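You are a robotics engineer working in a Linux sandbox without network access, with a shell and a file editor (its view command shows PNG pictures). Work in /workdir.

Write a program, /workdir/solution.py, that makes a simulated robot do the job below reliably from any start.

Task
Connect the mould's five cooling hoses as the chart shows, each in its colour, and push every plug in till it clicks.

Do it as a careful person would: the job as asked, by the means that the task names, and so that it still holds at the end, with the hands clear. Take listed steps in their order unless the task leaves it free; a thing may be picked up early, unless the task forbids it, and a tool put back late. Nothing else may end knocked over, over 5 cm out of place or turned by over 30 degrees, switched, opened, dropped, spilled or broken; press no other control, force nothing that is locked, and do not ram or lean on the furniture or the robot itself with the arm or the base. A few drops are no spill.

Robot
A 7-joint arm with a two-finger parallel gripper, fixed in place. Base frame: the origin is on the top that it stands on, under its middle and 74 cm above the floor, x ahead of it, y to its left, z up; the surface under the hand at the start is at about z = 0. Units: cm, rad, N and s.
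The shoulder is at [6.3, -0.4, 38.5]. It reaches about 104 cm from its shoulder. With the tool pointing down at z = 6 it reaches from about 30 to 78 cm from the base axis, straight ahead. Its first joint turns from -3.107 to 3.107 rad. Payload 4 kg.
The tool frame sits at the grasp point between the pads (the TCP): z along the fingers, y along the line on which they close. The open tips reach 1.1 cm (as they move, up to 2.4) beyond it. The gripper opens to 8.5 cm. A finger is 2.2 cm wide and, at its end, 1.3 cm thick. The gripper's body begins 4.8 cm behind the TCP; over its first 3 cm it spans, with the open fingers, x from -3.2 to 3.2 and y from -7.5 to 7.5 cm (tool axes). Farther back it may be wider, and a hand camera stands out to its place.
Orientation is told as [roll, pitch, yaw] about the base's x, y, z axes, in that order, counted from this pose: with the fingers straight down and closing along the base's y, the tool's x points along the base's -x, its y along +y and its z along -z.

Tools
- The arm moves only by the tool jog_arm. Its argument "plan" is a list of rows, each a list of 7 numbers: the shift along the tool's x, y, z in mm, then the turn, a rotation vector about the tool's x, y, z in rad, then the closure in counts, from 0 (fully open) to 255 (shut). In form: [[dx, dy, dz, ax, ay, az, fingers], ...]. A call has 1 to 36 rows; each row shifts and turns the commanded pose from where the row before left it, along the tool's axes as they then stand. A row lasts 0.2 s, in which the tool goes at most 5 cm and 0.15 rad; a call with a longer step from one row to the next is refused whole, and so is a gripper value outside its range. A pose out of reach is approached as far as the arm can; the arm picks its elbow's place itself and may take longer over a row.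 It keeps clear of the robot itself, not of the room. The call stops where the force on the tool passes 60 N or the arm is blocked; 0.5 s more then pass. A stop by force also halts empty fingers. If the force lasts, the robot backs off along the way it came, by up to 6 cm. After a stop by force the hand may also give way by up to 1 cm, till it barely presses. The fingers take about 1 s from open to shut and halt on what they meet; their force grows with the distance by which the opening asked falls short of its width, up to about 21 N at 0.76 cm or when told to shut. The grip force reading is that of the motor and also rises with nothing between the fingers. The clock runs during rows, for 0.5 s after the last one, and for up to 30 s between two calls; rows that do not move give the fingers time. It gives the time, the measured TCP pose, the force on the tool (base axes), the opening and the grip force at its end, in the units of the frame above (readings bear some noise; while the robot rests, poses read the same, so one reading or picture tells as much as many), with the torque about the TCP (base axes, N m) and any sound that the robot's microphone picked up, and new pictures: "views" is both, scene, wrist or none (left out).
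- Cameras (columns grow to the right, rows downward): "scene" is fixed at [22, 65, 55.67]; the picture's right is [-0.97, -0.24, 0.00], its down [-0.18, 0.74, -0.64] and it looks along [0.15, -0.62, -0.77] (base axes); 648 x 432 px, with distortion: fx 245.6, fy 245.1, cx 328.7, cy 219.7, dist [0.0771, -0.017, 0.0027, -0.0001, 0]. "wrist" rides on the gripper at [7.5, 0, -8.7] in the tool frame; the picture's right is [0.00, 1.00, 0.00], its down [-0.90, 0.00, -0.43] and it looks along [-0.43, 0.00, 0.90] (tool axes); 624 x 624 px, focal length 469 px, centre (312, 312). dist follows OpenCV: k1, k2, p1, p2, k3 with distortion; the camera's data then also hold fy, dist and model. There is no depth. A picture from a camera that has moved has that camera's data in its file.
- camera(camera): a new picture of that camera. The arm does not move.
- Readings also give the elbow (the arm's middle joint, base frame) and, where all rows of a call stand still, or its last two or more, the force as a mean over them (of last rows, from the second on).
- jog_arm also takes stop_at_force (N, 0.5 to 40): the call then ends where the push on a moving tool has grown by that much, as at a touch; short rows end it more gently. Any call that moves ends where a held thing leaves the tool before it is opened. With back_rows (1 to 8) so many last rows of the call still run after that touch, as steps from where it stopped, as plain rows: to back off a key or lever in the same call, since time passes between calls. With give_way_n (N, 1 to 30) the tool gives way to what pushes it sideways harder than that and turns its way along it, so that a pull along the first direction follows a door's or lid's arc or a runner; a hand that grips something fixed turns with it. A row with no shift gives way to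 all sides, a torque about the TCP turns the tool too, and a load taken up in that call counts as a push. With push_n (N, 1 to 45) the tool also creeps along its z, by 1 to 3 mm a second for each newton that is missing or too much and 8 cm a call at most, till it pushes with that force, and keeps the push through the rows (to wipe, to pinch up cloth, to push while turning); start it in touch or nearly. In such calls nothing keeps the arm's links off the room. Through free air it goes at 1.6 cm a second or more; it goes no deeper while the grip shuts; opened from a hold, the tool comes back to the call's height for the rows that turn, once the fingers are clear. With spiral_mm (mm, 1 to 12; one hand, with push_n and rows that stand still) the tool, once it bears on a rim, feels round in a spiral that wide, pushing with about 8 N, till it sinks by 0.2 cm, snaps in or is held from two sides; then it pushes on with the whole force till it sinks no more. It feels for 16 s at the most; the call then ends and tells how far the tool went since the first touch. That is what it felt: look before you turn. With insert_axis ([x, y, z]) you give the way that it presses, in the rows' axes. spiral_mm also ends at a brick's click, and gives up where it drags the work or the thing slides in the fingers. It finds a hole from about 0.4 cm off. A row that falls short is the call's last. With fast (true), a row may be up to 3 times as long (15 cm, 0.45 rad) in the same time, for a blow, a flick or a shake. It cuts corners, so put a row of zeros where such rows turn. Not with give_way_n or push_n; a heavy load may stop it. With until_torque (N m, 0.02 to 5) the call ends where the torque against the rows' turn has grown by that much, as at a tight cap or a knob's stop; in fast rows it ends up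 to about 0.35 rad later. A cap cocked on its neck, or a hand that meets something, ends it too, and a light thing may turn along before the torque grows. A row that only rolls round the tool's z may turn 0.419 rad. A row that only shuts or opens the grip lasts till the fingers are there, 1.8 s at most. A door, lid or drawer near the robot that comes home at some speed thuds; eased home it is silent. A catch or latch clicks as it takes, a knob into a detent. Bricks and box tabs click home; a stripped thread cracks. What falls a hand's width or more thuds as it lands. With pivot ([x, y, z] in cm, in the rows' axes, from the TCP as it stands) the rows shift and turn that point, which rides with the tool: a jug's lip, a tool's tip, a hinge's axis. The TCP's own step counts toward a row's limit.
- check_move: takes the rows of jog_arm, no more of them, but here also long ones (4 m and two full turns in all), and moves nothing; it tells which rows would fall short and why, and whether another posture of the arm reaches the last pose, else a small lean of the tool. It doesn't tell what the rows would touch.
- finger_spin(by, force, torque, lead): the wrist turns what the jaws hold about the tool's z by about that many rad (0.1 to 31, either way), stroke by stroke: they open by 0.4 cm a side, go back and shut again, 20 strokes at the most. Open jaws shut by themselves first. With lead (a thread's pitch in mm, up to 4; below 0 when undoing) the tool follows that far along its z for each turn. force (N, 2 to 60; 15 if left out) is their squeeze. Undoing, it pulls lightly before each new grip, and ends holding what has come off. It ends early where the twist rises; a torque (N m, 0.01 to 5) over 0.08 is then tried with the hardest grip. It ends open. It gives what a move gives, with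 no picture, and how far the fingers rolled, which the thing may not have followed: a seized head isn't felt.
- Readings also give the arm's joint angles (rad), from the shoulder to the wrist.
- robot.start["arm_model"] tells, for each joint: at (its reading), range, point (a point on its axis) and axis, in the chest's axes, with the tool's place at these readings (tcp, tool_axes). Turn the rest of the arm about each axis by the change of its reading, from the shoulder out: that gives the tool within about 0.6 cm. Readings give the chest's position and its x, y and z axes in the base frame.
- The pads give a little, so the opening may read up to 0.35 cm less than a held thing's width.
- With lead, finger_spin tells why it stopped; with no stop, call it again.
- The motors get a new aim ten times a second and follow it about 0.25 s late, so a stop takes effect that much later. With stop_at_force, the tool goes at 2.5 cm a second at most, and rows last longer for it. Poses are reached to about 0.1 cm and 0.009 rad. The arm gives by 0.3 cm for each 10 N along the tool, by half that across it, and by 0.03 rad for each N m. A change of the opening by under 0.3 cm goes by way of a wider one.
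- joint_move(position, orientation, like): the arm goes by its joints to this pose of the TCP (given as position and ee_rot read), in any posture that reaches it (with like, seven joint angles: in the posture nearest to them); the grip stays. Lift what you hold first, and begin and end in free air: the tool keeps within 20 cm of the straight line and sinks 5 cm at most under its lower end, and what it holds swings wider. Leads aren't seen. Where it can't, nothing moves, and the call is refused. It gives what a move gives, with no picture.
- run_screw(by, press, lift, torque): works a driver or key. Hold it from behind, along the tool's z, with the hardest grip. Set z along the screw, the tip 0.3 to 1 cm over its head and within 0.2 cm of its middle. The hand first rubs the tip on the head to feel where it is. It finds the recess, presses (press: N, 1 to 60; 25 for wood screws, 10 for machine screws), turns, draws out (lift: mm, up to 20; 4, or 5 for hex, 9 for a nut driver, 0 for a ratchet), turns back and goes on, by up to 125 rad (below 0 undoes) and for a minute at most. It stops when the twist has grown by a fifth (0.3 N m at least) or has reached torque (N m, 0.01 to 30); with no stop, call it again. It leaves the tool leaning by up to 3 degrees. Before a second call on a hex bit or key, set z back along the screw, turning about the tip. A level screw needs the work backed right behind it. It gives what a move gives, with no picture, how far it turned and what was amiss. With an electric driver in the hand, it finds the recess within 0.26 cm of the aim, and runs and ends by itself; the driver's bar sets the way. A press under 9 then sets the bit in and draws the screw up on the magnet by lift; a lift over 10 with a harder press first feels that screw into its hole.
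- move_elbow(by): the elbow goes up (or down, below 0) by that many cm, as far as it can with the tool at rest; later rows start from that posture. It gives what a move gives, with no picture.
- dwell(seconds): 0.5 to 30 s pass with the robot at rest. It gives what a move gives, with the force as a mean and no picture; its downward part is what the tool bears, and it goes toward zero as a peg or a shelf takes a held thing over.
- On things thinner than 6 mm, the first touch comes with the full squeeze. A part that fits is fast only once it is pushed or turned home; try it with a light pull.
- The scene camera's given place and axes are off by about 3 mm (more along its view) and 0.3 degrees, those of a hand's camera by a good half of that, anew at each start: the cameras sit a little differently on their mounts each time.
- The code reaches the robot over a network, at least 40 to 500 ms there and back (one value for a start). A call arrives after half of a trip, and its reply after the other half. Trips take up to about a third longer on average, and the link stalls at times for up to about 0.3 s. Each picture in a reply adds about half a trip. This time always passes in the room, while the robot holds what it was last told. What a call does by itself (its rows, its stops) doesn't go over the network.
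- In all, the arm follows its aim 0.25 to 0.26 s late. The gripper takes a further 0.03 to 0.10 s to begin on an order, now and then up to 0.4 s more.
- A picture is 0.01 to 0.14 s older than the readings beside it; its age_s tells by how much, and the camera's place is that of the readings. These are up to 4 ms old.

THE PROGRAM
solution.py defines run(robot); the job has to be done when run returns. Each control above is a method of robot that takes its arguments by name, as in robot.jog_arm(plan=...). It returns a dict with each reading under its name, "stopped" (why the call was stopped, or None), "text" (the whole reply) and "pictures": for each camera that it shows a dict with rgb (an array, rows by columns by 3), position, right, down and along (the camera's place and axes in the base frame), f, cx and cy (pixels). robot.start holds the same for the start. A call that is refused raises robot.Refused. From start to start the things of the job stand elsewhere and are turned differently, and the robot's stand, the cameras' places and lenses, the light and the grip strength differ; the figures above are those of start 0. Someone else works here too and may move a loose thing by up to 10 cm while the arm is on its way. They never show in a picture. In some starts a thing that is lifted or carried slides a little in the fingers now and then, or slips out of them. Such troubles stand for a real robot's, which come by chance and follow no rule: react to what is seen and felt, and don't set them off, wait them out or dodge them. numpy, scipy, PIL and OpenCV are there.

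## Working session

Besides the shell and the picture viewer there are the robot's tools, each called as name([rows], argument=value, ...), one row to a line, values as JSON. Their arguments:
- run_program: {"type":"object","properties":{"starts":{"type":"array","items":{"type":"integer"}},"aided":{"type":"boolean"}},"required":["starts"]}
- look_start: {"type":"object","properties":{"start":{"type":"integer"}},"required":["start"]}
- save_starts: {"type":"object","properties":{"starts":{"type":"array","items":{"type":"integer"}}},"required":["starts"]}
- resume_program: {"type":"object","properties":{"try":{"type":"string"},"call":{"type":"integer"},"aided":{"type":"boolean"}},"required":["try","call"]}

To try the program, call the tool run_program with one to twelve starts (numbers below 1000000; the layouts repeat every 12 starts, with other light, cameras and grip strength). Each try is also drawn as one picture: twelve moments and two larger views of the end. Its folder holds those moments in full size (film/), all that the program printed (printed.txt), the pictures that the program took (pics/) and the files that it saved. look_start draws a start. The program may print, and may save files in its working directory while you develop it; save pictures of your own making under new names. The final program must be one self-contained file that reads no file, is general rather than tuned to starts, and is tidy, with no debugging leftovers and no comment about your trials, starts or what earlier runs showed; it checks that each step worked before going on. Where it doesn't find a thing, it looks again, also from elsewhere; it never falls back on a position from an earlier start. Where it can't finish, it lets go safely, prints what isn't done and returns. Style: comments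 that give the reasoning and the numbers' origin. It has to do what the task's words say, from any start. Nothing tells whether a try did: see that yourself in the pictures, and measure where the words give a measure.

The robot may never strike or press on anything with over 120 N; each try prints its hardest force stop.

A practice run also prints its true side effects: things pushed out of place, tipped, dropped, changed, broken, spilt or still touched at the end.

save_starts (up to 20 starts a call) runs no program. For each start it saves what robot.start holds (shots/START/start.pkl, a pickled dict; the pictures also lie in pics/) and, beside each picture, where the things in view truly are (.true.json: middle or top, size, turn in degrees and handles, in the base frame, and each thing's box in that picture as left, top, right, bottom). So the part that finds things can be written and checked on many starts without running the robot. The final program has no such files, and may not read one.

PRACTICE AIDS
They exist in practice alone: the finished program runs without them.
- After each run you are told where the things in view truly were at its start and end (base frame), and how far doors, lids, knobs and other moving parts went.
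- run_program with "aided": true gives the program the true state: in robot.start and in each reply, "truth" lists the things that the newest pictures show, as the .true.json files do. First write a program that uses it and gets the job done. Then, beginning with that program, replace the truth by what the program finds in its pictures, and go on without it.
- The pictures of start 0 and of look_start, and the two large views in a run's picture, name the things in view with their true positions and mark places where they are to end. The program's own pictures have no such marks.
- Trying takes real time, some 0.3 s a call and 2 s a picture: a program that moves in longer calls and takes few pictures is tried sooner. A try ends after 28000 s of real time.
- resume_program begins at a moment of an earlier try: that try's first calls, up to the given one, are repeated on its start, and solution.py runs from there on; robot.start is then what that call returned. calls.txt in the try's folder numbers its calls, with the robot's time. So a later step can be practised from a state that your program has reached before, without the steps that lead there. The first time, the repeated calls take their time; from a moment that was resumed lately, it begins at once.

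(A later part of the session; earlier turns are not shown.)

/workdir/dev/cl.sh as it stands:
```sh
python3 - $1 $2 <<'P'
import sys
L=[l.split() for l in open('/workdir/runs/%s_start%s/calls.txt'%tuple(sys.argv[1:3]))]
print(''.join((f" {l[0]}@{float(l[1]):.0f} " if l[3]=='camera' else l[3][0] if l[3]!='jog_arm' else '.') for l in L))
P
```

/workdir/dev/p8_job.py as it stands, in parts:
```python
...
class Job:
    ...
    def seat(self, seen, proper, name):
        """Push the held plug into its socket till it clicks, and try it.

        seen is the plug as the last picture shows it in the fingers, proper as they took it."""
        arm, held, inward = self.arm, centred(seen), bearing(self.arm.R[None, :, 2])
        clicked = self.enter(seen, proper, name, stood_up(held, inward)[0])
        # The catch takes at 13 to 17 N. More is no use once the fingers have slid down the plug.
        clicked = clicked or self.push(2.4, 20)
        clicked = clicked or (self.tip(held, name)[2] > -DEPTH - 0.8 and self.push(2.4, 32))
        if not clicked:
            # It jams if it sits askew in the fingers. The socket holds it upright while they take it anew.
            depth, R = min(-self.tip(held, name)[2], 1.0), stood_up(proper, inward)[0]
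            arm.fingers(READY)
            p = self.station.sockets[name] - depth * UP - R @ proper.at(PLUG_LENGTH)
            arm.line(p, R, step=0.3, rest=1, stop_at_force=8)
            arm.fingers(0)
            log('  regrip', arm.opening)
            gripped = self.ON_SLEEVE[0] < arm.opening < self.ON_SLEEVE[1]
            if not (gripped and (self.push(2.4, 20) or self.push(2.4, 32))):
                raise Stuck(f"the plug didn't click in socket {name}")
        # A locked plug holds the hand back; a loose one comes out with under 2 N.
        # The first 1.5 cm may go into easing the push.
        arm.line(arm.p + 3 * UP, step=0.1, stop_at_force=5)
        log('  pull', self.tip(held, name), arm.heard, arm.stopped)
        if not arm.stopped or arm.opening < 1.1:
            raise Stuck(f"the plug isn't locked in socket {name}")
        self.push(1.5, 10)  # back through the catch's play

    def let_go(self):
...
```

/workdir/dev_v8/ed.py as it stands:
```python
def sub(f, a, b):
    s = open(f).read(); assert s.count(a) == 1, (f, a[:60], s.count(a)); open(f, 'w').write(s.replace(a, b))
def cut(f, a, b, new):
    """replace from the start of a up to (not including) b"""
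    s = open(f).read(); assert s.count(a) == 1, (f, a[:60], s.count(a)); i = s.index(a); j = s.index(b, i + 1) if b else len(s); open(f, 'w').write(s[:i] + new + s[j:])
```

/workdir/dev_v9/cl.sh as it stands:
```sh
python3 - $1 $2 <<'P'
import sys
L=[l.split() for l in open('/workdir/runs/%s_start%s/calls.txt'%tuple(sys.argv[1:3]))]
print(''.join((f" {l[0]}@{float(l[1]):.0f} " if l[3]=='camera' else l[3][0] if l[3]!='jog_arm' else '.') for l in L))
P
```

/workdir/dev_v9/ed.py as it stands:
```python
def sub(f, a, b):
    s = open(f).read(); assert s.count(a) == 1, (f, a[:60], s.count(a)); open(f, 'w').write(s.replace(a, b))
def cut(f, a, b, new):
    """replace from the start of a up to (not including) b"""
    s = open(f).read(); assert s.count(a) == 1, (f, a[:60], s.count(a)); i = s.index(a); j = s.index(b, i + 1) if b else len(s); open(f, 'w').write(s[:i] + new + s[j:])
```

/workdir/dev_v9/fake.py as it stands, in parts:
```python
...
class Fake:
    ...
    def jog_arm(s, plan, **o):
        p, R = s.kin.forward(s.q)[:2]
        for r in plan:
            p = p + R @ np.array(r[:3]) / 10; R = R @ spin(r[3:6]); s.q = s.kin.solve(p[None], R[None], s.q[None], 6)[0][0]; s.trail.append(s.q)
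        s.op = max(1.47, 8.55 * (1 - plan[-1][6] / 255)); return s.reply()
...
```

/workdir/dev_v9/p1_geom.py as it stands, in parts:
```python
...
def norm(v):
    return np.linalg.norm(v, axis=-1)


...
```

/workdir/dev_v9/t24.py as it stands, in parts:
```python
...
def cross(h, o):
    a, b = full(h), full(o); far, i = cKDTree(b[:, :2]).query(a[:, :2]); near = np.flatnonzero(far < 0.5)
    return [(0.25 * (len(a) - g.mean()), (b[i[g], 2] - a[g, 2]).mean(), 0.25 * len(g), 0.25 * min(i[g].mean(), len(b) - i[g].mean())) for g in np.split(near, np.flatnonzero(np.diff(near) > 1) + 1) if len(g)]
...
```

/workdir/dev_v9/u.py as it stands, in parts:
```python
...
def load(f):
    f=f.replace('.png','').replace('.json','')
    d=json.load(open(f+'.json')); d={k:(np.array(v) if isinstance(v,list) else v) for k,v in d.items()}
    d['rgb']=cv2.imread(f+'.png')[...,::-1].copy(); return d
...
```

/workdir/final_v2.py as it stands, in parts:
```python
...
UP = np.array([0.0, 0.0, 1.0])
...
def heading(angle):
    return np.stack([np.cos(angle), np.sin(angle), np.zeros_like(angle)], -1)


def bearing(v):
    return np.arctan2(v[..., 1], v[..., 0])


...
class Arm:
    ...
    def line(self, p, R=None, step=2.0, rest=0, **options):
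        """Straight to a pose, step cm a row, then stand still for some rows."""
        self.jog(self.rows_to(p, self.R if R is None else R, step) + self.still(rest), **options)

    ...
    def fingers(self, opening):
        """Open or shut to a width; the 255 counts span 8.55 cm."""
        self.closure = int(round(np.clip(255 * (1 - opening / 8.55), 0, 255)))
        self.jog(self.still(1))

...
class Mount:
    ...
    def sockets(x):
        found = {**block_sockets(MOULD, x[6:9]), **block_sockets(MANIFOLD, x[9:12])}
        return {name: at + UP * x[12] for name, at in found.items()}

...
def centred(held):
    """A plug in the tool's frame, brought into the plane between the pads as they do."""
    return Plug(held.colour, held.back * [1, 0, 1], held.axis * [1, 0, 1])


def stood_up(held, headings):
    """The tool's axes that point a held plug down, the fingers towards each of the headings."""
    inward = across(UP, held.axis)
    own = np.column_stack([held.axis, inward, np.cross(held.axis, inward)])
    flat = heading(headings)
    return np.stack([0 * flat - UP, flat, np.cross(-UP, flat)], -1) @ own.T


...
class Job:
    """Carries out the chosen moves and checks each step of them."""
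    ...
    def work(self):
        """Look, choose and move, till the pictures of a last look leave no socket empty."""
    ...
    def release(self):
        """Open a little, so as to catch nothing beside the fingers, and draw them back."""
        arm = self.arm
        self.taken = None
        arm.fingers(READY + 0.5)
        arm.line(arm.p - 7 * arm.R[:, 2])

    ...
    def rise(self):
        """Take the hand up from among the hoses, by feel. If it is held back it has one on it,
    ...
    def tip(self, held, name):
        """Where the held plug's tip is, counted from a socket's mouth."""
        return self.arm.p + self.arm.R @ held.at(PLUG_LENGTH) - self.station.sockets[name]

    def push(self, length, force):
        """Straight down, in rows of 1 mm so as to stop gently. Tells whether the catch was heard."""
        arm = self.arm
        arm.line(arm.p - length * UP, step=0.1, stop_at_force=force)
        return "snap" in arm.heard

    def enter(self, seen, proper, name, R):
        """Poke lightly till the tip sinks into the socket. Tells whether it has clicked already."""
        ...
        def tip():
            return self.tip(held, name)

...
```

View /workdir/runs/042_start114/film.png

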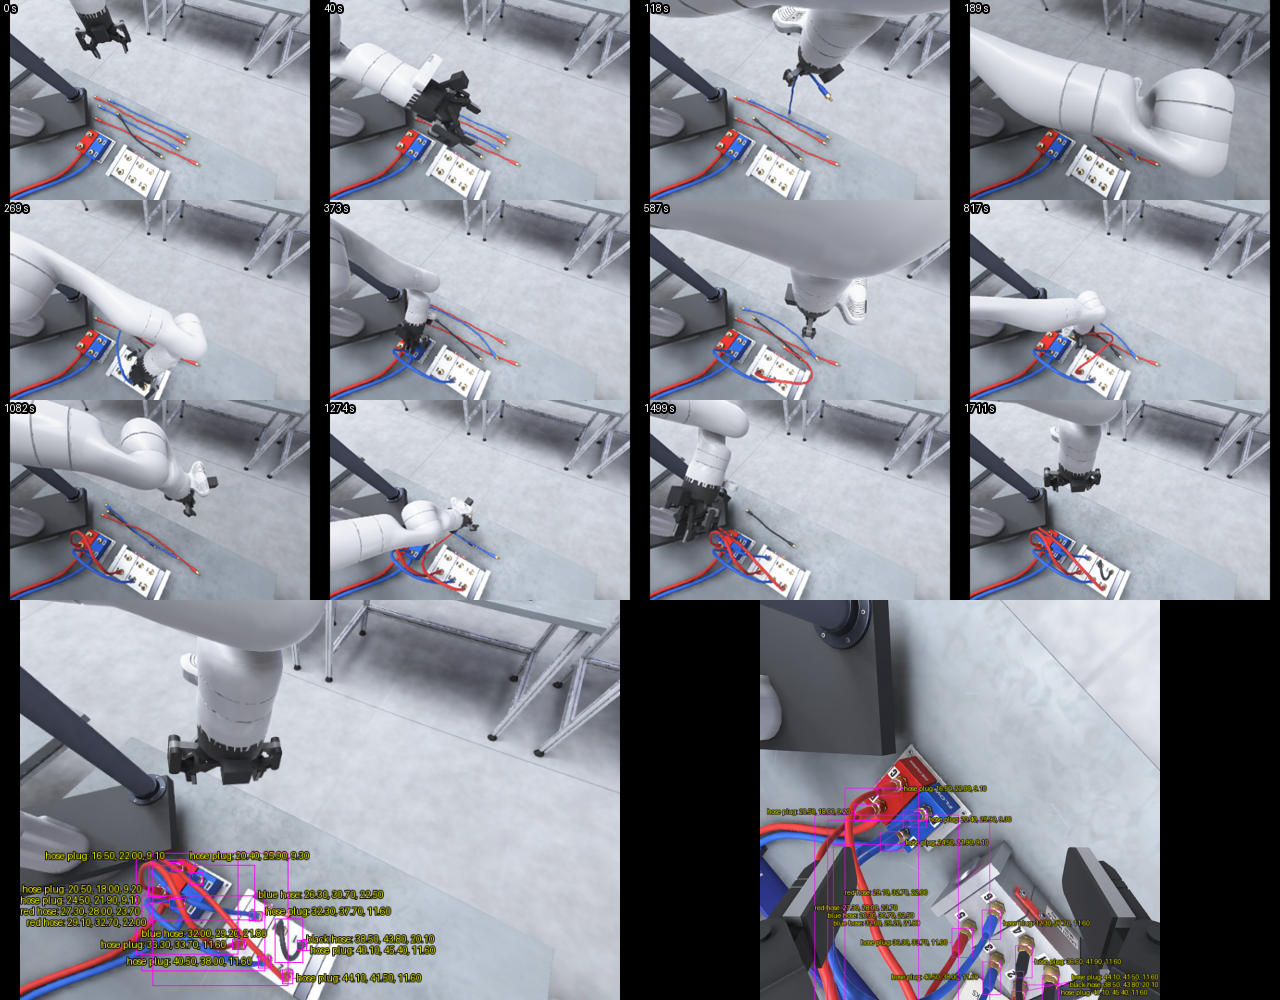

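```bash
cd /workdir; sed -n '607,619p' runs/042_start114/calls.txt | cut -c1-100; cat > solution.py <<'E'
import numpy as np
from scipy.spatial.transform import Rotation
def run(robot):
    state = {'r': robot.start}
    def show(tag):
        r = state['r']; t = robot.camera(camera='wrist').get('truth')
        ps = [x for x in t if 'plug' in str(x.get('name', x))]
        near = min(ps, key=lambda x: np.linalg.norm(np.array(x.get('middle'))[:2] - [20.5, 25.9]))
        print(tag, 'tcp', r['position'], 'F', r['wrist_force'], 'heard', r.get('heard'), 'stop', bool(r['stopped']), 'plug', near.get('middle'))
    def move(dz, force):
        R = Rotation.from_euler('xyz', state['r']['ee_rot']).as_matrix() @ np.diag([-1., 1, -1])
        n = int(abs(dz) / .1)
        state['r'] = robot.jog_arm(plan=[[*map(float, R.T @ [0, 0, np.sign(dz)]), 0, 0, 0, 255]] * n, stop_at_force=force)
    show('as left')
    for dz, f in ((2.0, 5), (2.0, 10), (-1.5, 10), (-2.0, 20), (-2.4, 30), (2.0, 5), (2.0, 10), (-1.5, 10)):
        move(dz, f); show('%+.1f %d' % (dz, f))
E
```

```text
607 1471.2 s camera
608 1473.4 s jog_arm
609 1474.6 s jog_arm
610 1475.6 s jog_arm
611 1479.5 s jog_arm
612 1482.7 s jog_arm
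613 1484.0 s jog_arm
614 1485.7 s jog_arm
615 1486.8 s jog_arm
616 1488.2 s jog_arm
617 1489.9 s jog_arm
618 1499.4 s jog_arm
619 1501.4 s joint_move
```

resume_program(try="042_start114", call=614, aided=true)

```text
start 114: the program crashed; ended at 1530 s after 1 calls; force stops 0; side effects: none; picture: runs/043_start114/film.png
truly, at the start (base frame, cm): blue hose middle [13.8, 48.6, 0.5]; hose plug middle [29.7, 65.9, 0.8], turned -137.0 degrees; hose plug middle [-2.4, 31.5, 0.8], turned -121.0 degrees; red hose middle [12.8, 43.4, 0.5]; hose plug middle [31.9, 63.2, 0.8], turned -150.0 degrees; hose plug middle [-6.7, 24.0, 0.8], turned -132.0 degrees; blue hose middle [17.0, 42.4, 0.5]; hose plug middle [33.5, 59.2, 0.8], turned 62.0 degrees; hose plug middle [0.2, 25.9, 0.8], turned -117.0 degrees; black hose middle [22.4, 41.2, 1.0]; hose plug middle [34.7, 50.4, 0.8], turned 37.0 degrees; hose plug middle [8.4, 34.7, 1.4], turned 137.0 degrees; red hose middle [24.8, 44.4, 0.5]; hose plug middle [42.5, 65.4, 0.8], turned -163.0 degrees; hose plug middle [7.0, 23.4, 0.8], turned -116.0 degrees
truly, at the end (base frame, cm): blue hose middle [32.0, 29.4, 22.1]; hose plug middle [40.5, 38.0, 11.6], turned -75.0 degrees; hose plug middle [24.4, 22.0, 9.6], turned 85.0 degrees; red hose middle [32.8, 46.6, 9.8]; hose plug middle [36.3, 33.7, 11.6], turned -60.0 degrees; hose plug middle [14.0, 50.5, 0.8], turned -80.0 degrees; blue hose middle [14.9, 39.5, 0.9]; hose plug middle [32.6, 55.0, 0.8], turned 135.0 degrees; hose plug middle [-1.0, 22.4, 0.8], turned -39.0 degrees; black hose middle [17.1, 40.5, 0.5]; hose plug middle [29.4, 50.0, 0.8], turned 31.0 degrees; red hose middle [15.9, 46.9, 1.3]; hose plug middle [31.4, 44.0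, 1.0], turned 12.0 degrees
Traceback (most recent call last):
  File "solution.py", line 14, in run
    show('as left')
    ~~~~^^^^^^^^^^^
  File "solution.py", line 8, in show
    near = min(ps, key=lambda x: np.linalg.norm(np.array(x.get('middle'))[:2] - [20.5, 25.9]))
  File "solution.py", line 8, in <lambda>
    near = min(ps, key=lambda x: np.linalg.norm(np.array(x.get('middle'))[:2] - [20.5, 25.9]))
                                                ~~~~~~~~~~~~~~~~~~~~~~~~~^^^^
IndexError: too many indices for array: array is 0-dimensional, but 1 were indexed
```

```bash
cd /workdir; python3 -c "
import json; d=json.load(open('shots/84/pics/000_wrist.true.json')); print(type(d)); print(str(d)[:700])"
```

```text
<class 'dict'>
{'time_s': 0.0, 'things': [{'name': 'blue hose', 'centre': [38.4, 35.4, 0.8], 'corners': [[59.1, 36.8, 0.8], [18.5, 29.6, 1.6], [18.5, 29.6, 1.6], [59.1, 36.8, 0.8]], 'top_z': 1.6, 'box': [151, 246, 262, 549]}, {'name': 'hose plug', 'centre': [61.6, 36.7, 0.8], 'size': [1.5, 1.8, 5.4], 'yaw': 137.0, 'tilt': 90, 'foot_top_z': [0.0, 1.5], 'box': [251, 544, 264, 576]}, {'name': 'hose plug', 'centre': [16.4, 28.3, 1.5], 'size': [1.5, 1.8, 5.4], 'yaw': -86.0, 'tilt': 87, 'foot_top_z': [0.5, 2.5], 'box': [113, 194, 159, 251]}, {'name': 'red hose', 'centre': [34.2, 33.9, 0.5], 'corners': [[9.4, 36.5, 0.8], [9.4, 36.5, 0.8], [59.2, 33.0, 0.8], [59.2, 33.0, 0.8]], 'top_z': 0.8, 'box': [204, 141, 232,
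```

```bash
cd /workdir; cp final_v2.py solution.py; cat >> solution.py <<'E'


COUNT = [0]
def probe_seat(self, seen, proper, name):
    arm, held, inward = self.arm, centred(seen), bearing(self.arm.R[None, :, 2])
    at = self.station.sockets[name]
    def show(tag):
        heard, stopped = arm.heard, bool(arm.stopped)
        r = arm.robot.camera(camera='wrist'); t = r['truth']; t = t['things'] if isinstance(t, dict) else t
        near = min([x for x in t if x['name'] == 'hose plug'], key=lambda x: norm(np.array(x['centre']) - at))
        print(tag, 'tip %.2f' % self.tip(held, name)[2], heard, 'S' * stopped, 'z %.1f' % (near['centre'][2] - at[2]), near['foot_top_z'], near['tilt'], near['centre'][:2], end=' | ')
    COUNT[0] += 1; k = COUNT[0]; print('\n', name, at.round(2))
    clicked = self.enter(seen, proper, name, stood_up(held, inward)[0]); show('poke')
    if k in (2, 4):
        arm.line(arm.p + 0.2 * (heading(inward)[0] if k == 2 else np.cross(UP, heading(inward)[0])), step=0.1); show('aside')
    if k == 1:
        for n in range(1, 16):
            clicked = self.push(2.4, 8 + n); show('f%d' % (8 + n))
            if clicked: break
    else:
        clicked = clicked or self.push(2.4, 20); show('p20')
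        if not clicked: self.push(2.4, 32); show('p32')
    for f in (5, 10):
        arm.line(arm.p + 3 * UP, step=0.1, stop_at_force=f); show('pull%d' % f)
    for f in (10, 20):
        self.push(1.5, f); show('push%d' % f)
    if k == 4:
        arm.line(arm.p + 3 * UP, step=0.1, stop_at_force=10); show('pull10')
        arm.fingers(3); show('open')
        self.release(); self.rise(); raise SystemExit
Job.seat = probe_seat
def run(robot):
    try: Job(robot).work()
    except SystemExit: pass
E
python3 -m py_compile solution.py
```

```text
(no output)
```

run_program(starts=[10], aided=true)

```text
start 10: the program ran to its end; ended at 496 s after 222 calls; force stops 0; side effects: none; picture: runs/044_start10/film.png
truly, at the start (base frame, cm): blue hose middle [61.9, 25.0, 0.5]; hose plug middle [85.4, 25.2, 0.8], turned 176.0 degrees; hose plug middle [38.4, 25.2, 0.8], turned -169.0 degrees; red hose middle [43.7, 22.2, 0.5]; hose plug middle [71.2, 21.9, 0.8], turned 166.0 degrees; hose plug middle [16.2, 23.1, 0.8], turned -179.0 degrees; blue hose middle [47.0, 18.0, 0.5]; hose plug middle [70.5, 18.2, 0.8], turned 176.0 degrees; hose plug middle [23.5, 18.2, 0.8], turned -170.0 degrees; black hose middle [59.5, 13.1, 0.5]; hose plug middle [74.9, 14.7, 0.8], turned 9.0 degrees; hose plug middle [44.0, 12.4, 0.8], turned -2.0 degrees; red hose middle [49.5, 11.2, 0.5]; hose plug middle [76.9, 12.8, 0.8], turned 166.0 degrees; hose plug middle [22.0, 11.1, 0.8], turned 176.0 degrees; hose chart middle [83.8, -24.6, 13.3], turned 163.0 degrees
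truly, at the end (base frame, cm): blue hose middle [61.9, 25.0, 0.5]; hose plug middle [85.4, 25.2, 0.8], turned 176.0 degrees; hose plug middle [38.4, 25.2, 0.8], turned -169.0 degrees; red hose middle [42.6, -1.7, 24.1]; hose plug middle [54.5, -1.8, 11.6], turned -106.0 degrees; hose plug middle [32.2, -1.8, 9.1], turned 30.0 degrees; blue hose middle [48.5, -2.3, 21.8]; hose plug middle [60.5, -1.8, 11.6], turned -106.0 degrees; hose plug middle [37.8, -1.8, 9.1], turned 61.0 degrees; black hose middle [59.5, 13.1, 0.5]; hose plug middle [74.9, 14.7, 0.8], turned 9.0 degrees; hose plug middle [44.0, 12.4, 0.8], turned -2.0 degrees; red hose middle [49.5, 11.2, 0.5]; hose plug middle [76.9, 12.8, 0.8], turned 12.0 degrees; hose plug middle [22.0, 11.1, 0.8], turned 2.0 degrees

 3 [60.54 -1.86 10.26]
poke tip -0.81   z 1.9 [9.5, 14.9] 0 [60.5, -1.8] | f9 tip -1.30 snap S z 1.4 [9.0, 14.5] 0 [60.5, -1.8] | pull5 tip -1.29  S z 1.5 [9.0, 14.5] 0 [60.5, -1.8] | pull10 tip -1.29  S z 1.5 [9.0, 14.5] 0 [60.5, -1.8] | push10 tip -1.30  S z 1.5 [9.0, 14.5] 0 [60.5, -1.8] | push20 tip -1.44  S z 1.3 [8.9, 14.3] 0 [60.5, -1.8] | 
 B [37.85 -1.83  7.76]
poke tip -0.74   z 1.9 [7.0, 12.5] 1 [37.8, -1.8] | aside tip -0.77   z 1.9 [7.0, 12.4] 1 [37.8, -1.8] | p20 tip -1.37 snap S z 1.3 [6.4, 11.8] 1 [37.8, -1.8] | pull5 tip -1.37  S z 1.3 [6.4, 11.8] 1 [37.8, -1.8] | pull10 tip -1.37  S z 1.3 [6.4, 11.8] 1 [37.8, -1.8] | push10 tip -1.38  S z 1.3 [6.4, 11.8] 1 [37.8, -1.8] | push20 tip -1.38  S z 1.3 [6.4, 11.8] 1 [37.8, -1.8] | 
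 5 [54.54 -1.85 10.26]
poke tip -0.83   z 1.9 [9.5, 14.9] 1 [54.5, -1.8] | p20 tip -1.44 snap S z 1.3 [8.9, 14.3] 0 [54.5, -1.8] | pull5 tip -1.43  S z 1.3 [8.9, 14.3] 0 [54.5, -1.8] | pull10 tip -1.43  S z 1.3 [8.9, 14.3] 0 [54.5, -1.8] | push10 tip -1.44  S z 1.3 [8.9, 14.3] 0 [54.5, -1.8] | push20 tip -1.44  S z 1.3 [8.9, 14.3] 0 [54.5, -1.8] | 
 D [32.25 -1.83  7.76]
poke tip -0.79   z 1.9 [7.0, 12.4] 1 [32.2, -1.8] | aside tip -0.80   z 1.9 [7.0, 12.4] 0 [32.2, -1.8] | p20 tip -1.42 snap S z 1.3 [6.4, 11.8] 1 [32.2, -1.8] | pull5 tip -1.41  S z 1.3 [6.4, 11.8] 1 [32.2, -1.8] | pull10 tip -1.40  S z 1.3 [6.4, 11.8] 1 [32.2, -1.8] | push10 tip -1.41  S z 1.3 [6.4, 11.8] 1 [32.2, -1.8] | push20 tip -1.42  S z 1.3 [6.4, 11.8] 1 [32.2, -1.8] | pull10 tip -1.41  S z 1.3 [6.4, 11.8] 1 [32.2, -1.8] | open tip -1.44   z 1.3 [6.4, 11.8] 1 [32.2, -1.8] |
```

```bash
cd /workdir; cat > /tmp/e.py <<'E'
from ed import *
sub('p8_job.py', '''        self.push(1.5, 10)  # back through the catch's play
''', '''        # The click may come 0.2 cm before the hex is down, and that last bit goes as stiffly as the catch.
        self.push(1.5, 25)
''')
E
(cd dev; PYTHONPATH=. python3 /tmp/e.py); python3 dev/strip.py /workdir/solution.py; cp solution.py final_v3.py; diff final_v2.py final_v3.py
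```

```text
2078 lines
2044c2044,2045
<         self.push(1.5, 10)  # back through the catch's play
---
>         # The click may come 0.2 cm before the hex is down, and that last bit goes as stiffly as the catch.
>         self.push(1.5, 25)
```

run_program(starts=[120,121,122,123,124,125,126,127,128,129,130,131])

```text
start 120: the program ran to its end; ended at 1133 s after 518 calls; force stops 0; side effects: none; picture: runs/045_start120/film.png
truly, at the start (base frame, cm): blue hose middle [38.4, 35.4, 0.8]; hose plug middle [61.6, 36.7, 0.8], turned 137.0 degrees; hose plug middle [16.4, 28.3, 1.5], turned -86.0 degrees; red hose middle [34.2, 33.9, 0.5]; hose plug middle [61.7, 32.8, 0.8], turned 160.0 degrees; hose plug middle [6.9, 36.7, 0.8], turned 174.0 degrees; blue hose middle [31.4, 28.6, 0.5]; hose plug middle [54.9, 28.8, 0.8], turned 7.0 degrees; hose plug middle [7.9, 28.9, 0.8], turned -7.0 degrees; black hose middle [36.4, 19.0, 0.5]; hose plug middle [51.9, 18.6, 0.8], turned 5.0 degrees; hose plug middle [20.9, 20.1, 0.8], turned -5.0 degrees; red hose middle [40.8, 21.1, 0.5]; hose plug middle [68.2, 17.8, 0.8], turned 143.0 degrees; hose plug middle [13.5, 24.3, 0.8], turned 180.0 degrees
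truly, at the end (base frame, cm): blue hose middle [38.3, 7.7, 21.8]; hose plug middle [50.5, 8.2, 11.6], turned -123.0 degrees; hose plug middle [27.8, 8.3, 9.1], turned 55.0 degrees; red hose middle [32.5, 8.3, 24.0]; hose plug middle [44.5, 8.2, 11.6], turned -106.0 degrees; hose plug middle [22.2, 8.2, 9.1], turned 36.0 degrees; blue hose middle [35.4, 13.2, 22.4]; hose plug middle [44.5, 13.8, 11.6], turned -105.0 degrees; hose plug middle [27.8, 13.8, 9.1], turned 93.0 degrees; black hose middle [52.8, 14.3, 20.1]; hose plug middle [50.5, 13.8, 11.6], turned 142.0 degrees; hose plug middle [55.5, 13.8, 11.6], turned -44.0 degrees; red hose middle [38.2, 10.5, 22.3]; hose plug middle [55.5, 8.2, 11.6], turned -93.0 degrees; hose plug middle [22.2, 13.8, 9.1], turned 37.0 degrees

start 121: the program ran to its end; ended at 1275 s after 547 calls; force stops 0; side effects: none; picture: runs/045_start121/film.png
truly, at the start (base frame, cm): blue hose middle [23.8, 63.5, 0.5]; hose plug middle [42.3, 77.9, 0.8], turned -151.0 degrees; hose plug middle [5.2, 49.3, 0.8], turned -151.0 degrees; red hose middle [15.7, 47.2, 1.0]; hose plug middle [25.4, 72.5, 1.0], turned -101.0 degrees; hose plug middle [0.8, 24.4, 0.8], turned 46.0 degrees; blue hose middle [19.8, 58.2, 0.8]; hose plug middle [32.3, 78.0, 0.8], turned 38.0 degrees; hose plug middle [6.1, 39.2, 0.8], turned 47.0 degrees; black hose middle [26.1, 48.1, 0.5]; hose plug middle [36.0, 60.0, 0.8], turned 113.0 degrees; hose plug middle [15.9, 36.4, 0.8], turned 47.0 degrees; red hose middle [21.1, 48.5, 0.7]; hose plug middle [41.6, 66.7, 0.8], turned 47.0 degrees; hose plug middle [-0.9, 32.0, 0.8], turned 39.0 degrees
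truly, at the end (base frame, cm): blue hose middle [25.3, 39.0, 22.3]; hose plug middle [32.3, 44.8, 11.6], turned 75.0 degrees; hose plug middle [20.4, 33.0, 9.1], turned 12.0 degrees; red hose middle [30.2, 38.1, 22.3]; hose plug middle [44.0, 48.6, 11.6], turned -45.0 degrees; hose plug middle [16.6, 29.0, 9.1], turned 81.0 degrees; blue hose middle [31.7, 36.6, 21.7]; hose plug middle [40.5, 45.0, 11.6], turned -45.0 degrees; hose plug middle [24.5, 29.0, 9.1], turned 11.0 degrees; black hose middle [38.5, 51.0, 20.1]; hose plug middle [36.5, 49.0, 11.6], turned -23.0 degrees; hose plug middle [40.1, 52.5, 11.6], turned -173.0 degrees; red hose middle [28.7, 32.1, 24.0]; hose plug middle [36.3, 40.8, 11.6], turned 70.0 degrees; hose plug middle [20.5, 25.0, 9.1], turned 150.0 degrees
Looking again: there is no clear way for the hose.

start 122: the program ran to its end; ended at 1324 s after 565 calls; force stops 0; side effects: none; picture: runs/045_start122/film.png
truly, at the start (base frame, cm): blue hose middle [52.5, 45.8, 0.5]; hose plug middle [76.0, 46.8, 0.8], turned 178.0 degrees; hose plug middle [29.0, 45.2, 0.8], turned -167.0 degrees; red hose middle [56.5, 37.5, 0.5]; hose plug middle [83.6, 32.7, 0.8], turned 67.0 degrees; hose plug middle [29.3, 40.2, 0.8], turned 21.0 degrees; blue hose middle [45.4, 34.9, 0.7]; hose plug middle [68.5, 38.9, 0.8], turned -175.0 degrees; hose plug middle [22.3, 31.1, 0.8], turned -14.0 degrees; black hose middle [47.2, 29.4, 0.5]; hose plug middle [62.7, 29.3, 0.8], turned 0.0 degrees; hose plug middle [31.7, 29.4, 0.8], turned 1.0 degrees; red hose middle [55.9, 32.5, 0.7]; hose plug middle [83.3, 30.8, 0.8], turned 80.0 degrees; hose plug middle [28.7, 36.1, 0.8], turned 169.0 degrees; hose chart middle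 [89.0, 4.8, 13.3], turned -162.0 degrees
truly, at the end (base frame, cm): blue hose middle [49.0, 17.6, 21.8]; hose plug middle [60.5, 18.2, 11.6], turned -30.0 degrees; hose plug middle [37.8, 18.2, 9.1], turned 120.0 degrees; red hose middle [48.4, 20.5, 22.3]; hose plug middle [65.5, 18.2, 11.6], turned -135.0 degrees; hose plug middle [32.2, 23.8, 9.1], turned -135.0 degrees; blue hose middle [45.7, 23.4, 22.5]; hose plug middle [54.5, 23.8, 11.6], turned -89.0 degrees; hose plug middle [37.8, 23.8, 9.1], turned 166.0 degrees; black hose middle [62.8, 24.5, 20.0]; hose plug middle [60.5, 23.9, 11.6], turned 122.0 degrees; hose plug middle [65.5, 23.8, 11.6], turned -45.0 degrees; red hose middle [43.7, 19.4, 23.9]; hose plug middle [32.2, 18.2, 9.1], turned -33.0 degrees; hose plug middle [54.5, 18.2, 11.6], turned 120.0 degrees

start 123: the program ran to its end; ended at 1352 s after 595 calls; force stops 0; side effects: none; picture: runs/045_start123/film.png
truly, at the start (base frame, cm): blue hose middle [28.1, 44.4, 0.5]; hose plug middle [44.6, 61.1, 0.8], turned -139.0 degrees; hose plug middle [11.3, 27.9, 0.8], turned -124.0 degrees; red hose middle [39.0, 48.6, 0.5]; hose plug middle [59.1, 67.5, 0.8], turned -151.0 degrees; hose plug middle [18.6, 30.2, 0.8], turned -135.0 degrees; blue hose middle [38.0, 29.4, 0.5]; hose plug middle [55.4, 45.2, 0.8], turned 58.0 degrees; hose plug middle [20.3, 13.9, 0.8], turned -87.0 degrees; black hose middle [46.3, 38.2, 1.0]; hose plug middle [54.8, 51.1, 0.8], turned 50.0 degrees; hose plug middle [36.4, 26.3, 0.9], turned -132.0 degrees; red hose middle [45.4, 43.7, 0.5]; hose plug middle [63.8, 64.1, 0.8], turned 123.0 degrees; hose plug middle [26.4, 23.8, 0.8], turned 61.0 degrees
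truly, at the end (base frame, cm): blue hose middle [49.5, 25.5, 21.8]; hose plug middle [58.2, 34.4, 11.6], turned -62.0 degrees; hose plug middle [42.1, 18.4, 9.1], turned 75.0 degrees; red hose middle [45.2, 23.4, 23.9]; hose plug middle [38.2, 14.4, 9.1], turned 14.0 degrees; hose plug middle [54.0, 30.2, 11.6], turned -180.0 degrees; blue hose middle [44.3, 27.5, 22.4]; hose plug middle [50.0, 34.2, 11.6], turned 3.0 degrees; hose plug middle [38.2, 22.3, 9.1], turned 150.0 degrees; black hose middle [55.7, 40.0, 20.1]; hose plug middle [57.8, 41.9, 11.6], turned 59.0 degrees; hose plug middle [54.2, 38.4, 11.6], turned 36.0 degrees; red hose middle [47.9, 27.5, 22.3]; hose plug middle [61.7, 38.0, 11.6], turned -49.0 degrees; hose plug middle [34.2, 18.4, 9.1], turned 76.0 degrees

start 124: the program ran to its end; ended at 1531 s after 629 calls; force stops 0; side effects: none; picture: runs/045_start124/film.png
truly, at the start (base frame, cm): blue hose middle [19.0, 61.3, 0.5]; hose plug middle [35.5, 78.1, 0.8], turned -139.0 degrees; hose plug middle [2.3, 44.8, 0.8], turned -124.0 degrees; red hose middle [16.8, 53.9, 0.5]; hose plug middle [36.1, 73.5, 0.8], turned -146.0 degrees; hose plug middle [-2.8, 34.6, 0.8], turned -133.0 degrees; blue hose middle [29.4, 55.4, 0.8]; hose plug middle [48.2, 69.3, 0.8], turned 42.0 degrees; hose plug middle [9.8, 42.5, 0.8], turned 39.0 degrees; black hose middle [30.0, 52.9, 0.5]; hose plug middle [38.7, 65.7, 0.8], turned 61.0 degrees; hose plug middle [20.1, 40.9, 0.8], turned 46.0 degrees; red hose middle [26.9, 54.0, 0.5]; hose plug middle [45.1, 74.6, 0.8], turned 55.0 degrees; hose plug middle [8.5, 33.7, 0.8], turned 34.0 degrees; hose chart middle [62.1, 40.9, 13.3], turned -149.0 degrees
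truly, at the end (base frame, cm): blue hose middle [35.8, 40.3, 21.7]; hose plug middle [44.1, 48.6, 11.6], turned 84.0 degrees; hose plug middle [28.0, 32.5, 9.1], turned 135.0 degrees; red hose middle [32.3, 35.8, 24.0]; hose plug middle [39.8, 44.3, 11.6], turned 14.0 degrees; hose plug middle [24.0, 28.6, 9.1], turned 166.0 degrees; blue hose middle [30.2, 42.6, 22.5]; hose plug middle [35.8, 48.3, 11.6], turned 19.0 degrees; hose plug middle [24.1, 36.5, 9.3], turned 137.0 degrees; black hose middle [41.8, 53.7, 20.1]; hose plug middle [43.7, 56.1, 11.6], turned -17.0 degrees; hose plug middle [40.0, 52.6, 11.6], turned 124.0 degrees; red hose middle [33.5, 42.6, 22.2]; hose plug middle [47.5, 52.1, 11.6], turned 91.0 degrees; hose plug middle [20.1, 32.5, 9.1], turned -54.0 degrees
Looking again: the hose is caught.

start 125: the program ran to its end; ended at 1479 s after 610 calls; force stops 0; side effects: none; picture: runs/045_start125/film.png
truly, at the start (base frame, cm): blue hose middle [26.7, 48.5, 0.5]; hose plug middle [43.1, 65.3, 0.8], turned -139.0 degrees; hose plug middle [10.0, 32.0, 0.8], turned -124.0 degrees; red hose middle [34.9, 39.4, 1.0]; hose plug middle [49.5, 62.7, 0.8], turned 52.0 degrees; hose plug middle [18.7, 17.4, 0.8], turned 48.0 degrees; blue hose middle [40.5, 42.3, 0.7]; hose plug middle [59.3, 56.1, 0.8], turned 87.0 degrees; hose plug middle [19.3, 32.6, 0.8], turned 18.0 degrees; black hose middle [41.0, 39.2, 1.0]; hose plug middle [51.1, 51.0, 0.8], turned 142.0 degrees; hose plug middle [30.8, 27.6, 0.8], turned -44.0 degrees; red hose middle [37.4, 41.2, 0.5]; hose plug middle [56.3, 61.0, 0.8], turned 87.0 degrees; hose plug middle [16.1, 23.9, 0.8], turned 28.0 degrees
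truly, at the end (base frame, cm): blue hose middle [43.5, 25.2, 21.7]; hose plug middle [51.1, 34.4, 11.6], turned -60.0 degrees; hose plug middle [35.1, 18.4, 9.1], turned 102.0 degrees; red hose middle [38.2, 22.5, 24.0]; hose plug middle [46.9, 30.2, 11.6], turned -60.0 degrees; hose plug middle [31.1, 14.4, 9.1], turned -48.0 degrees; blue hose middle [37.1, 27.5, 22.4]; hose plug middle [42.9, 34.2, 11.6], turned -62.0 degrees; hose plug middle [31.1, 22.4, 9.1], turned -164.0 degrees; black hose middle [48.7, 40.4, 20.1]; hose plug middle [47.2, 38.4, 11.6], turned -153.0 degrees; hose plug middle [50.8, 41.9, 11.6], turned -58.0 degrees; red hose middle [41.0, 27.2, 22.3]; hose plug middle [54.7, 38.0, 11.6], turned -120.0 degrees; hose plug middle [27.2, 18.4, 9.1], turned 142.0 degrees

start 126: the program ran to its end; ended at 1578 s after 592 calls; force stops 0; side effects: none; picture: runs/045_start126/film.png
truly, at the start (base frame, cm): blue hose middle [13.8, 48.6, 0.5]; hose plug middle [29.7, 65.9, 0.8], turned -137.0 degrees; hose plug middle [-2.4, 31.5, 0.8], turned -121.0 degrees; red hose middle [12.8, 43.4, 0.5]; hose plug middle [31.9, 63.2, 0.8], turned -150.0 degrees; hose plug middle [-6.7, 24.0, 0.8], turned -132.0 degrees; blue hose middle [17.0, 42.4, 0.5]; hose plug middle [33.5, 59.2, 0.8], turned 62.0 degrees; hose plug middle [0.2, 25.9, 0.8], turned -117.0 degrees; black hose middle [22.4, 41.2, 1.0]; hose plug middle [34.7, 50.4, 0.8], turned 37.0 degrees; hose plug middle [8.4, 34.7, 1.4], turned 137.0 degrees; red hose middle [24.8, 44.4, 0.5]; hose plug middle [42.5, 65.5, 0.8], turned -163.0 degrees; hose plug middle [7.0, 23.4, 0.8], turned -116.0 degrees
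truly, at the end (base frame, cm): blue hose middle [31.9, 29.4, 21.8]; hose plug middle [40.5, 38.0, 11.6], turned -75.0 degrees; hose plug middle [24.5, 22.0, 9.1], turned 45.0 degrees; red hose middle [27.1, 26.8, 23.9]; hose plug middle [36.3, 33.7, 11.6], turned -60.0 degrees; hose plug middle [20.5, 18.0, 9.1], turned -45.0 degrees; blue hose middle [26.0, 31.1, 22.3]; hose plug middle [32.3, 37.7, 11.6], turned -46.0 degrees; hose plug middle [20.5, 25.9, 9.1], turned 74.0 degrees; black hose middle [37.9, 43.9, 20.1]; hose plug middle [36.5, 42.0, 11.6], turned -141.0 degrees; hose plug middle [40.1, 45.5, 11.6], turned -59.0 degrees; red hose middle [30.2, 31.2, 22.3]; hose plug middle [44.0, 41.5, 11.6], turned 179.0 degrees; hose plug middle [16.6, 21.9, 9.1], turned 174.0 degrees

start 127: the program ran to its end; ended at 1416 s after 584 calls; force stops 0; side effects: hs blue hose2 a on the floor; hs blue hose2 b on the floor; picture: runs/045_start127/film.png
truly, at the start (base frame, cm): blue hose middle [23.3, 64.5, 0.5]; hose plug middle [40.4, 80.6, 0.8], turned -142.0 degrees; hose plug middle [5.9, 48.7, 0.8], turned -122.0 degrees; red hose middle [18.7, 47.5, 0.9]; hose plug middle [41.6, 61.4, 1.1], turned 170.0 degrees; hose plug middle [0.0, 27.7, 0.8], turned -42.0 degrees; blue hose middle [20.5, 51.3, 0.8]; hose plug middle [37.6, 67.2, 0.8], turned 64.0 degrees; hose plug middle [1.5, 37.7, 0.8], turned 61.0 degrees; black hose middle [26.5, 47.5, 0.5]; hose plug middle [37.0, 58.8, 0.8], turned -89.0 degrees; hose plug middle [15.7, 36.3, 0.8], turned 46.0 degrees; red hose middle [23.8, 47.9, 0.5]; hose plug middle [41.3, 69.2, 0.8], turned 93.0 degrees; hose plug middle [6.0, 26.9, 0.8], turned 11.0 degrees
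truly, at the end (base frame, cm): blue hose middle [36.6, 39.8, 21.8]; hose plug middle [44.1, 48.6, 11.6], turned 14.0 degrees; hose plug middle [28.0, 32.5, 9.1], turned 166.0 degrees; red hose middle [34.1, 41.4, 22.2]; hose plug middle [47.6, 52.1, 11.6], turned -151.0 degrees; hose plug middle [20.1, 32.5, 9.1], turned -74.0 degrees; blue hose middle [12.9, 84.4, -73.5]; hose plug middle [-10.4, 82.4, -73.2], turned -180.0 degrees; black hose middle [41.3, 54.7, 20.1]; hose plug middle [40.1, 52.6, 11.6], turned 168.0 degrees; hose plug middle [43.7, 56.1, 11.6], turned 1.0 degrees; red hose middle [32.0, 35.6, 24.1]; hose plug middle [39.8, 44.3, 11.6], turned -105.0 degrees; hose plug middle [24.1, 28.6, 9.1], turned -69.0 degrees; hose chart middle [74.4, 59.7, 13.3], turned -131.0 degrees
Looking again: the next hose isn't to be seen.
Looking again: the next hose isn't to be seen.
Giving up: the next hose isn't to be seen.
Not done: the blue hose from A to 6.

start 128: the program ran to its end; ended at 1296 s after 558 calls; force stops 0; side effects: none; picture: runs/045_start128/film.png
truly, at the start (base frame, cm): blue hose middle [53.8, -23.5, 0.5]; hose plug middle [69.5, -40.8, 0.8], turned 123.0 degrees; hose plug middle [39.9, -4.7, 0.8], turned 125.0 degrees; red hose middle [42.0, -13.3, 0.7]; hose plug middle [64.9, -27.7, 0.8], turned 157.0 degrees; hose plug middle [23.5, 6.6, 0.8], turned -157.0 degrees; blue hose middle [36.6, -13.9, 0.5]; hose plug middle [54.4, -29.4, 0.8], turned 134.0 degrees; hose plug middle [19.1, 1.8, 0.8], turned 151.0 degrees; black hose middle [36.9, -22.7, 0.9]; hose plug middle [46.1, -35.2, 0.8], turned -59.0 degrees; hose plug middle [26.9, -10.9, 0.9], turned 133.0 degrees; red hose middle [36.7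, -21.1, 0.5]; hose plug middle [57.4, -38.8, 0.8], turned 119.0 degrees; hose plug middle [14.6, -4.9, 0.8], turned 173.0 degrees; hose chart middle [36.5, -63.2, 13.3], turned 124.0 degrees
truly, at the end (base frame, cm): blue hose middle [29.5, -32.0, 21.8]; hose plug middle [38.0, -40.5, 11.6], turned -164.0 degrees; hose plug middle [22.0, -24.4, 9.1], turned 32.0 degrees; red hose middle [25.2, -27.7, 24.0]; hose plug middle [33.8, -36.3, 11.6], turned -165.0 degrees; hose plug middle [18.0, -20.5, 9.1], turned -30.0 degrees; blue hose middle [31.1, -26.0, 22.4]; hose plug middle [37.7, -32.3, 11.6], turned -151.0 degrees; hose plug middle [25.9, -20.4, 9.1], turned 33.0 degrees; black hose middle [44.2, -38.4, 20.1]; hose plug middle [42.0, -36.5, 11.6], turned -86.0 degrees; hose plug middle [45.5, -40.1, 11.6], turned 90.0 degrees; red hose middle [31.1, -30.7, 22.3]; hose plug middle [41.5, -44.0, 11.6], turned -136.0 degrees; hose plug middle [21.9, -16.6, 9.1], turned 104.0 degrees

start 129: the program ran to its end; ended at 1850 s after 790 calls; force stops 0; side effects: none; picture: runs/045_start129/film.png
truly, at the start (base frame, cm): blue hose middle [61.3, -32.3, 0.5]; hose plug middle [79.1, -47.7, 0.8], turned 134.0 degrees; hose plug middle [43.8, -16.6, 0.8], turned 151.0 degrees; red hose middle [46.8, -21.4, 0.5]; hose plug middle [65.6, -41.4, 0.8], turned 118.0 degrees; hose plug middle [28.4, -1.0, 0.8], turned 136.0 degrees; blue hose middle [41.9, -30.3, 0.5]; hose plug middle [61.5, -43.2, 0.8], turned 142.0 degrees; hose plug middle [22.4, -17.1, 0.8], turned 159.0 degrees; black hose middle [48.2, -43.7, 0.5]; hose plug middle [39.1, -31.1, 0.8], turned -59.0 degrees; red hose middle [48.6, -30.6, 0.5]; hose plug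 middle [28.0, -12.4, 0.8], turned 142.0 degrees
truly, at the end (base frame, cm): blue hose middle [36.1, -36.6, 22.2]; hose plug middle [29.4, -31.1, 9.1], turned -141.0 degrees; hose plug middle [41.3, -43.0, 11.6], turned 76.0 degrees; red hose middle [35.0, -40.4, 22.2]; hose plug middle [45.1, -54.6, 11.6], turned -135.0 degrees; hose plug middle [25.5, -27.1, 9.1], turned -75.0 degrees; blue hose middle [33.2, -43.1, 21.8]; hose plug middle [41.5, -51.1, 11.6], turned -19.0 degrees; hose plug middle [25.5, -35.1, 9.1], turned 60.0 degrees; black hose middle [53.3, -52.5, 9.8]; hose plug middle [57.9, -56.0, 0.9], turned -135.0 degrees; hose plug middle [49.0, -50.7, 11.6], turned 93.0 degrees; red hose middle [29.2, -38.8, 24.0]; hose plug middle [37.3, -46.8, 11.6], turned -15.0 degrees; hose plug middle [21.5, -31.1, 9.1], turned 45.0 degrees; hose chart middle [31.5, -72.8, 13.3], turned 138.0 degrees
Looking again: the hose is caught.
Looking again: the arm stopped: stopped in row 3: the arm was blocked.
Looking again: the hose is caught.
Looking again: the next hose isn't to be seen.
Looking again: no plug can be reached.
Looking again: the arm stopped: stopped in row 4: the arm was blocked.
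Looking again: no plug can be reached.
Looking again: the hose is caught.
Looking again: a black hose is trapped.
Looking again: a black hose is trapped.
Giving up: the work doesn't get on.
Not done: the black hose from 4 to 1.

start 130: the program ran to its end; ended at 1176 s after 519 calls; force stops 0; side effects: none; picture: runs/045_start130/film.png
truly, at the start (base frame, cm): blue hose middle [61.9, 25.0, 0.5]; hose plug middle [85.4, 25.2, 0.8], turned 176.0 degrees; hose plug middle [38.4, 25.2, 0.8], turned -169.0 degrees; red hose middle [43.7, 22.2, 0.5]; hose plug middle [71.2, 21.9, 0.8], turned 166.0 degrees; hose plug middle [16.2, 23.1, 0.8], turned -179.0 degrees; blue hose middle [47.0, 18.0, 0.5]; hose plug middle [70.5, 18.2, 0.8], turned 176.0 degrees; hose plug middle [23.5, 18.2, 0.8], turned -170.0 degrees; black hose middle [59.5, 13.1, 0.5]; hose plug middle [74.9, 14.7, 0.8], turned 9.0 degrees; hose plug middle [44.0, 12.4, 0.8], turned -2.0 degrees; red hose middle [49.5, 11.2, 0.5]; hose plug middle [76.9, 12.8, 0.8], turned 166.0 degrees; hose plug middle [22.0, 11.1, 0.8], turned 176.0 degrees
truly, at the end (base frame, cm): blue hose middle [45.8, 3.3, 22.4]; hose plug middle [54.5, 3.8, 11.6], turned -37.0 degrees; hose plug middle [37.8, 3.8, 9.1], turned 105.0 degrees; red hose middle [42.6, -1.6, 24.0]; hose plug middle [54.5, -1.8, 11.6], turned -106.0 degrees; hose plug middle [32.2, -1.8, 9.1], turned 30.0 degrees; blue hose middle [48.5, -2.3, 21.8]; hose plug middle [60.5, -1.8, 11.6], turned -106.0 degrees; hose plug middle [37.8, -1.8, 9.1], turned 64.0 degrees; black hose middle [62.7, 3.2, 20.1]; hose plug middle [65.5, 3.8, 11.6], turned -53.0 degrees; hose plug middle [60.5, 3.8, 11.6], turned 50.0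 degrees; red hose middle [48.8, 0.5, 22.2]; hose plug middle [65.5, -1.8, 11.6], turned 29.0 degrees; hose plug middle [32.2, 3.8, 9.1], turned 105.0 degrees

start 131: the program ran to its end; ended at 1333 s after 557 calls; force stops 0; side effects: none; picture: runs/045_start131/film.png
truly, at the start (base frame, cm): blue hose middle [56.6, -10.0, 0.5]; hose plug middle [33.0, -10.0, 0.8], turned -4.0 degrees; hose plug middle [80.1, -10.4, 0.8], turned 10.0 degrees; red hose middle [52.4, 3.2, 0.5]; hose plug middle [24.9, 3.4, 0.8], turned -25.0 degrees; hose plug middle [79.8, 3.8, 0.8], turned -3.0 degrees; blue hose middle [46.1, 7.3, 5.9]; hose plug middle [41.9, 25.7, 2.4], turned -147.0 degrees; hose plug middle [60.5, -7.6, 0.9], turned 57.0 degrees; black hose middle [53.4, 6.4, 0.5]; hose plug middle [37.9, 7.1, 0.8], turned 179.0 degrees; hose plug middle [68.9, 5.5, 0.8], turned 176.0 degrees; red hose middle [45.3, -1.2, 0.5]; hose plug middle [18.6, -6.8, 0.8], turned 2.0 degrees; hose plug middle [72.6, 0.2, 0.8], turned 4.0 degrees; hose chart middle [37.5, 36.7, 13.3], turned 5.0 degrees
truly, at the end (base frame, cm): blue hose middle [56.1, 17.3, 21.7]; hose plug middle [44.5, 16.8, 11.6], turned 168.0 degrees; hose plug middle [67.2, 16.8, 9.1], turned -75.0 degrees; red hose middle [62.5, 16.3, 24.0]; hose plug middle [50.5, 16.8, 11.6], turned 74.0 degrees; hose plug middle [72.8, 16.7, 9.1], turned -150.0 degrees; blue hose middle [59.3, 10.7, 22.4]; hose plug middle [50.5, 11.2, 11.6], turned -106.0 degrees; hose plug middle [67.2, 11.2, 9.1], turned 19.0 degrees; black hose middle [41.6, 11.2, 20.1]; hose plug middle [39.5, 11.2, 11.6], turned 168.0 degrees; hose plug middle [44.5, 11.2, 11.6], turned -75.0 degrees; red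 hose middle [56.3, 13.9, 22.2]; hose plug middle [39.5, 16.8, 11.6], turned -151.0 degrees; hose plug middle [72.8, 11.1, 9.1], turned -89.0 degrees
Looking again: the plug has slid in the fingers.
```

```bash
cd /workdir; sh dev/cl.sh 045 127 | cut -c1-1000; sh dev/cl.sh 045 124 | cut -c600-1500
```

```text
.j 3@5 jj 6@10 j 8@16 jjj 12@23 jj 15@28 jjj 19@34 jjj 23@44 .j 26@65 j 28@67 .....jjjj 38@90 ...........jj. 53@126 jj 56@131 j 58@138 jjj 62@144 .jjj 67@158 j 69@161 .....jjjj 79@179 ...........jj. 94@219 jj 97@224 jj 100@230 jj 103@235 .jjjj......j.j.j.j.j.j.j.j......jj. 139@360 jj 142@366 j 144@372 jjj 148@379 .jjj 153@401 j 155@403 .....jjj 164@424 ...........jj. 179@460 jj 182@465 j 184@471 jjj 188@478 .jjj 193@496 jj 196@499 .....jjjj 206@520 ...........jj. 221@558 jj 224@563 jj 227@569 jj 230@574 .jj......j.j.j.j.j.j.j.j......j. 263@683 jj 266@689 j 268@694 jjj 272@701 jj 275@708 jj 278@713 jjj 282@724 .jj 286@735 j 288@738 .....jjj 297@758 ...........jj. 312@793 jj 315@798 j 317@804 jjj 321@811 jj 324@818 jj 327@822 jjjjj 333@835 .jjjj 339@847 jj 342@851 .....jjjj 352@871 ...........jj. 367@913 jj 370@918 jj 373@923 jj 376@937 jj 379@943 jj 382@947 jjj 386@957 .jjjj......j.j.j.j.j.j.j.j....j. 419@1027 jj 422@1031 jj 425@1037 jjj 429@1043 j 431@1049 jj 434@1053 jjj 438@1062 .jjj
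2 .jjjjjjjj 290@776 j 292@778 .....jjjj 302@798 ............jj. 318@846 jj 321@851 jj 324@857 jj 327@862 .jj 331@873 j 333@876 ....jjj 341@894 ...........jj. 356@932 jj 359@938 j 361@944 jjj 365@951 .jjj 370@970 j 372@972 .....jj 380@991 ...........jj. 395@1030 jj 398@1034 jj 401@1041 jjj 405@1047 .jjj......j....jj. 424@1110 jj 427@1115 jj 430@1122 jj 433@1127 .jjjj 439@1143 j 441@1146 ......j.j.j.j.j.j.j.j 463@1181 ...........jj. 478@1220 jj 481@1225 jj 484@1232 jjj 488@1238 .jjj 493@1251 jjj 497@1256 .....jjjjjjdj 511@1286 ...........jjjj. 528@1328 jj 531@1333 jj 534@1340 jjj 538@1346 jjj 542@1355 jjj 546@1362 .jjj......j.j.j.j.j.j.j.j....j. 578@1427 jj 581@1432 jj 584@1439 jjj 588@1445 .jj 592@1456 j 594@1458 .....j 601@1473 ...........jj. 616@1514 jj 619@1519 jj 622@1525 jjj 626@1531 
```

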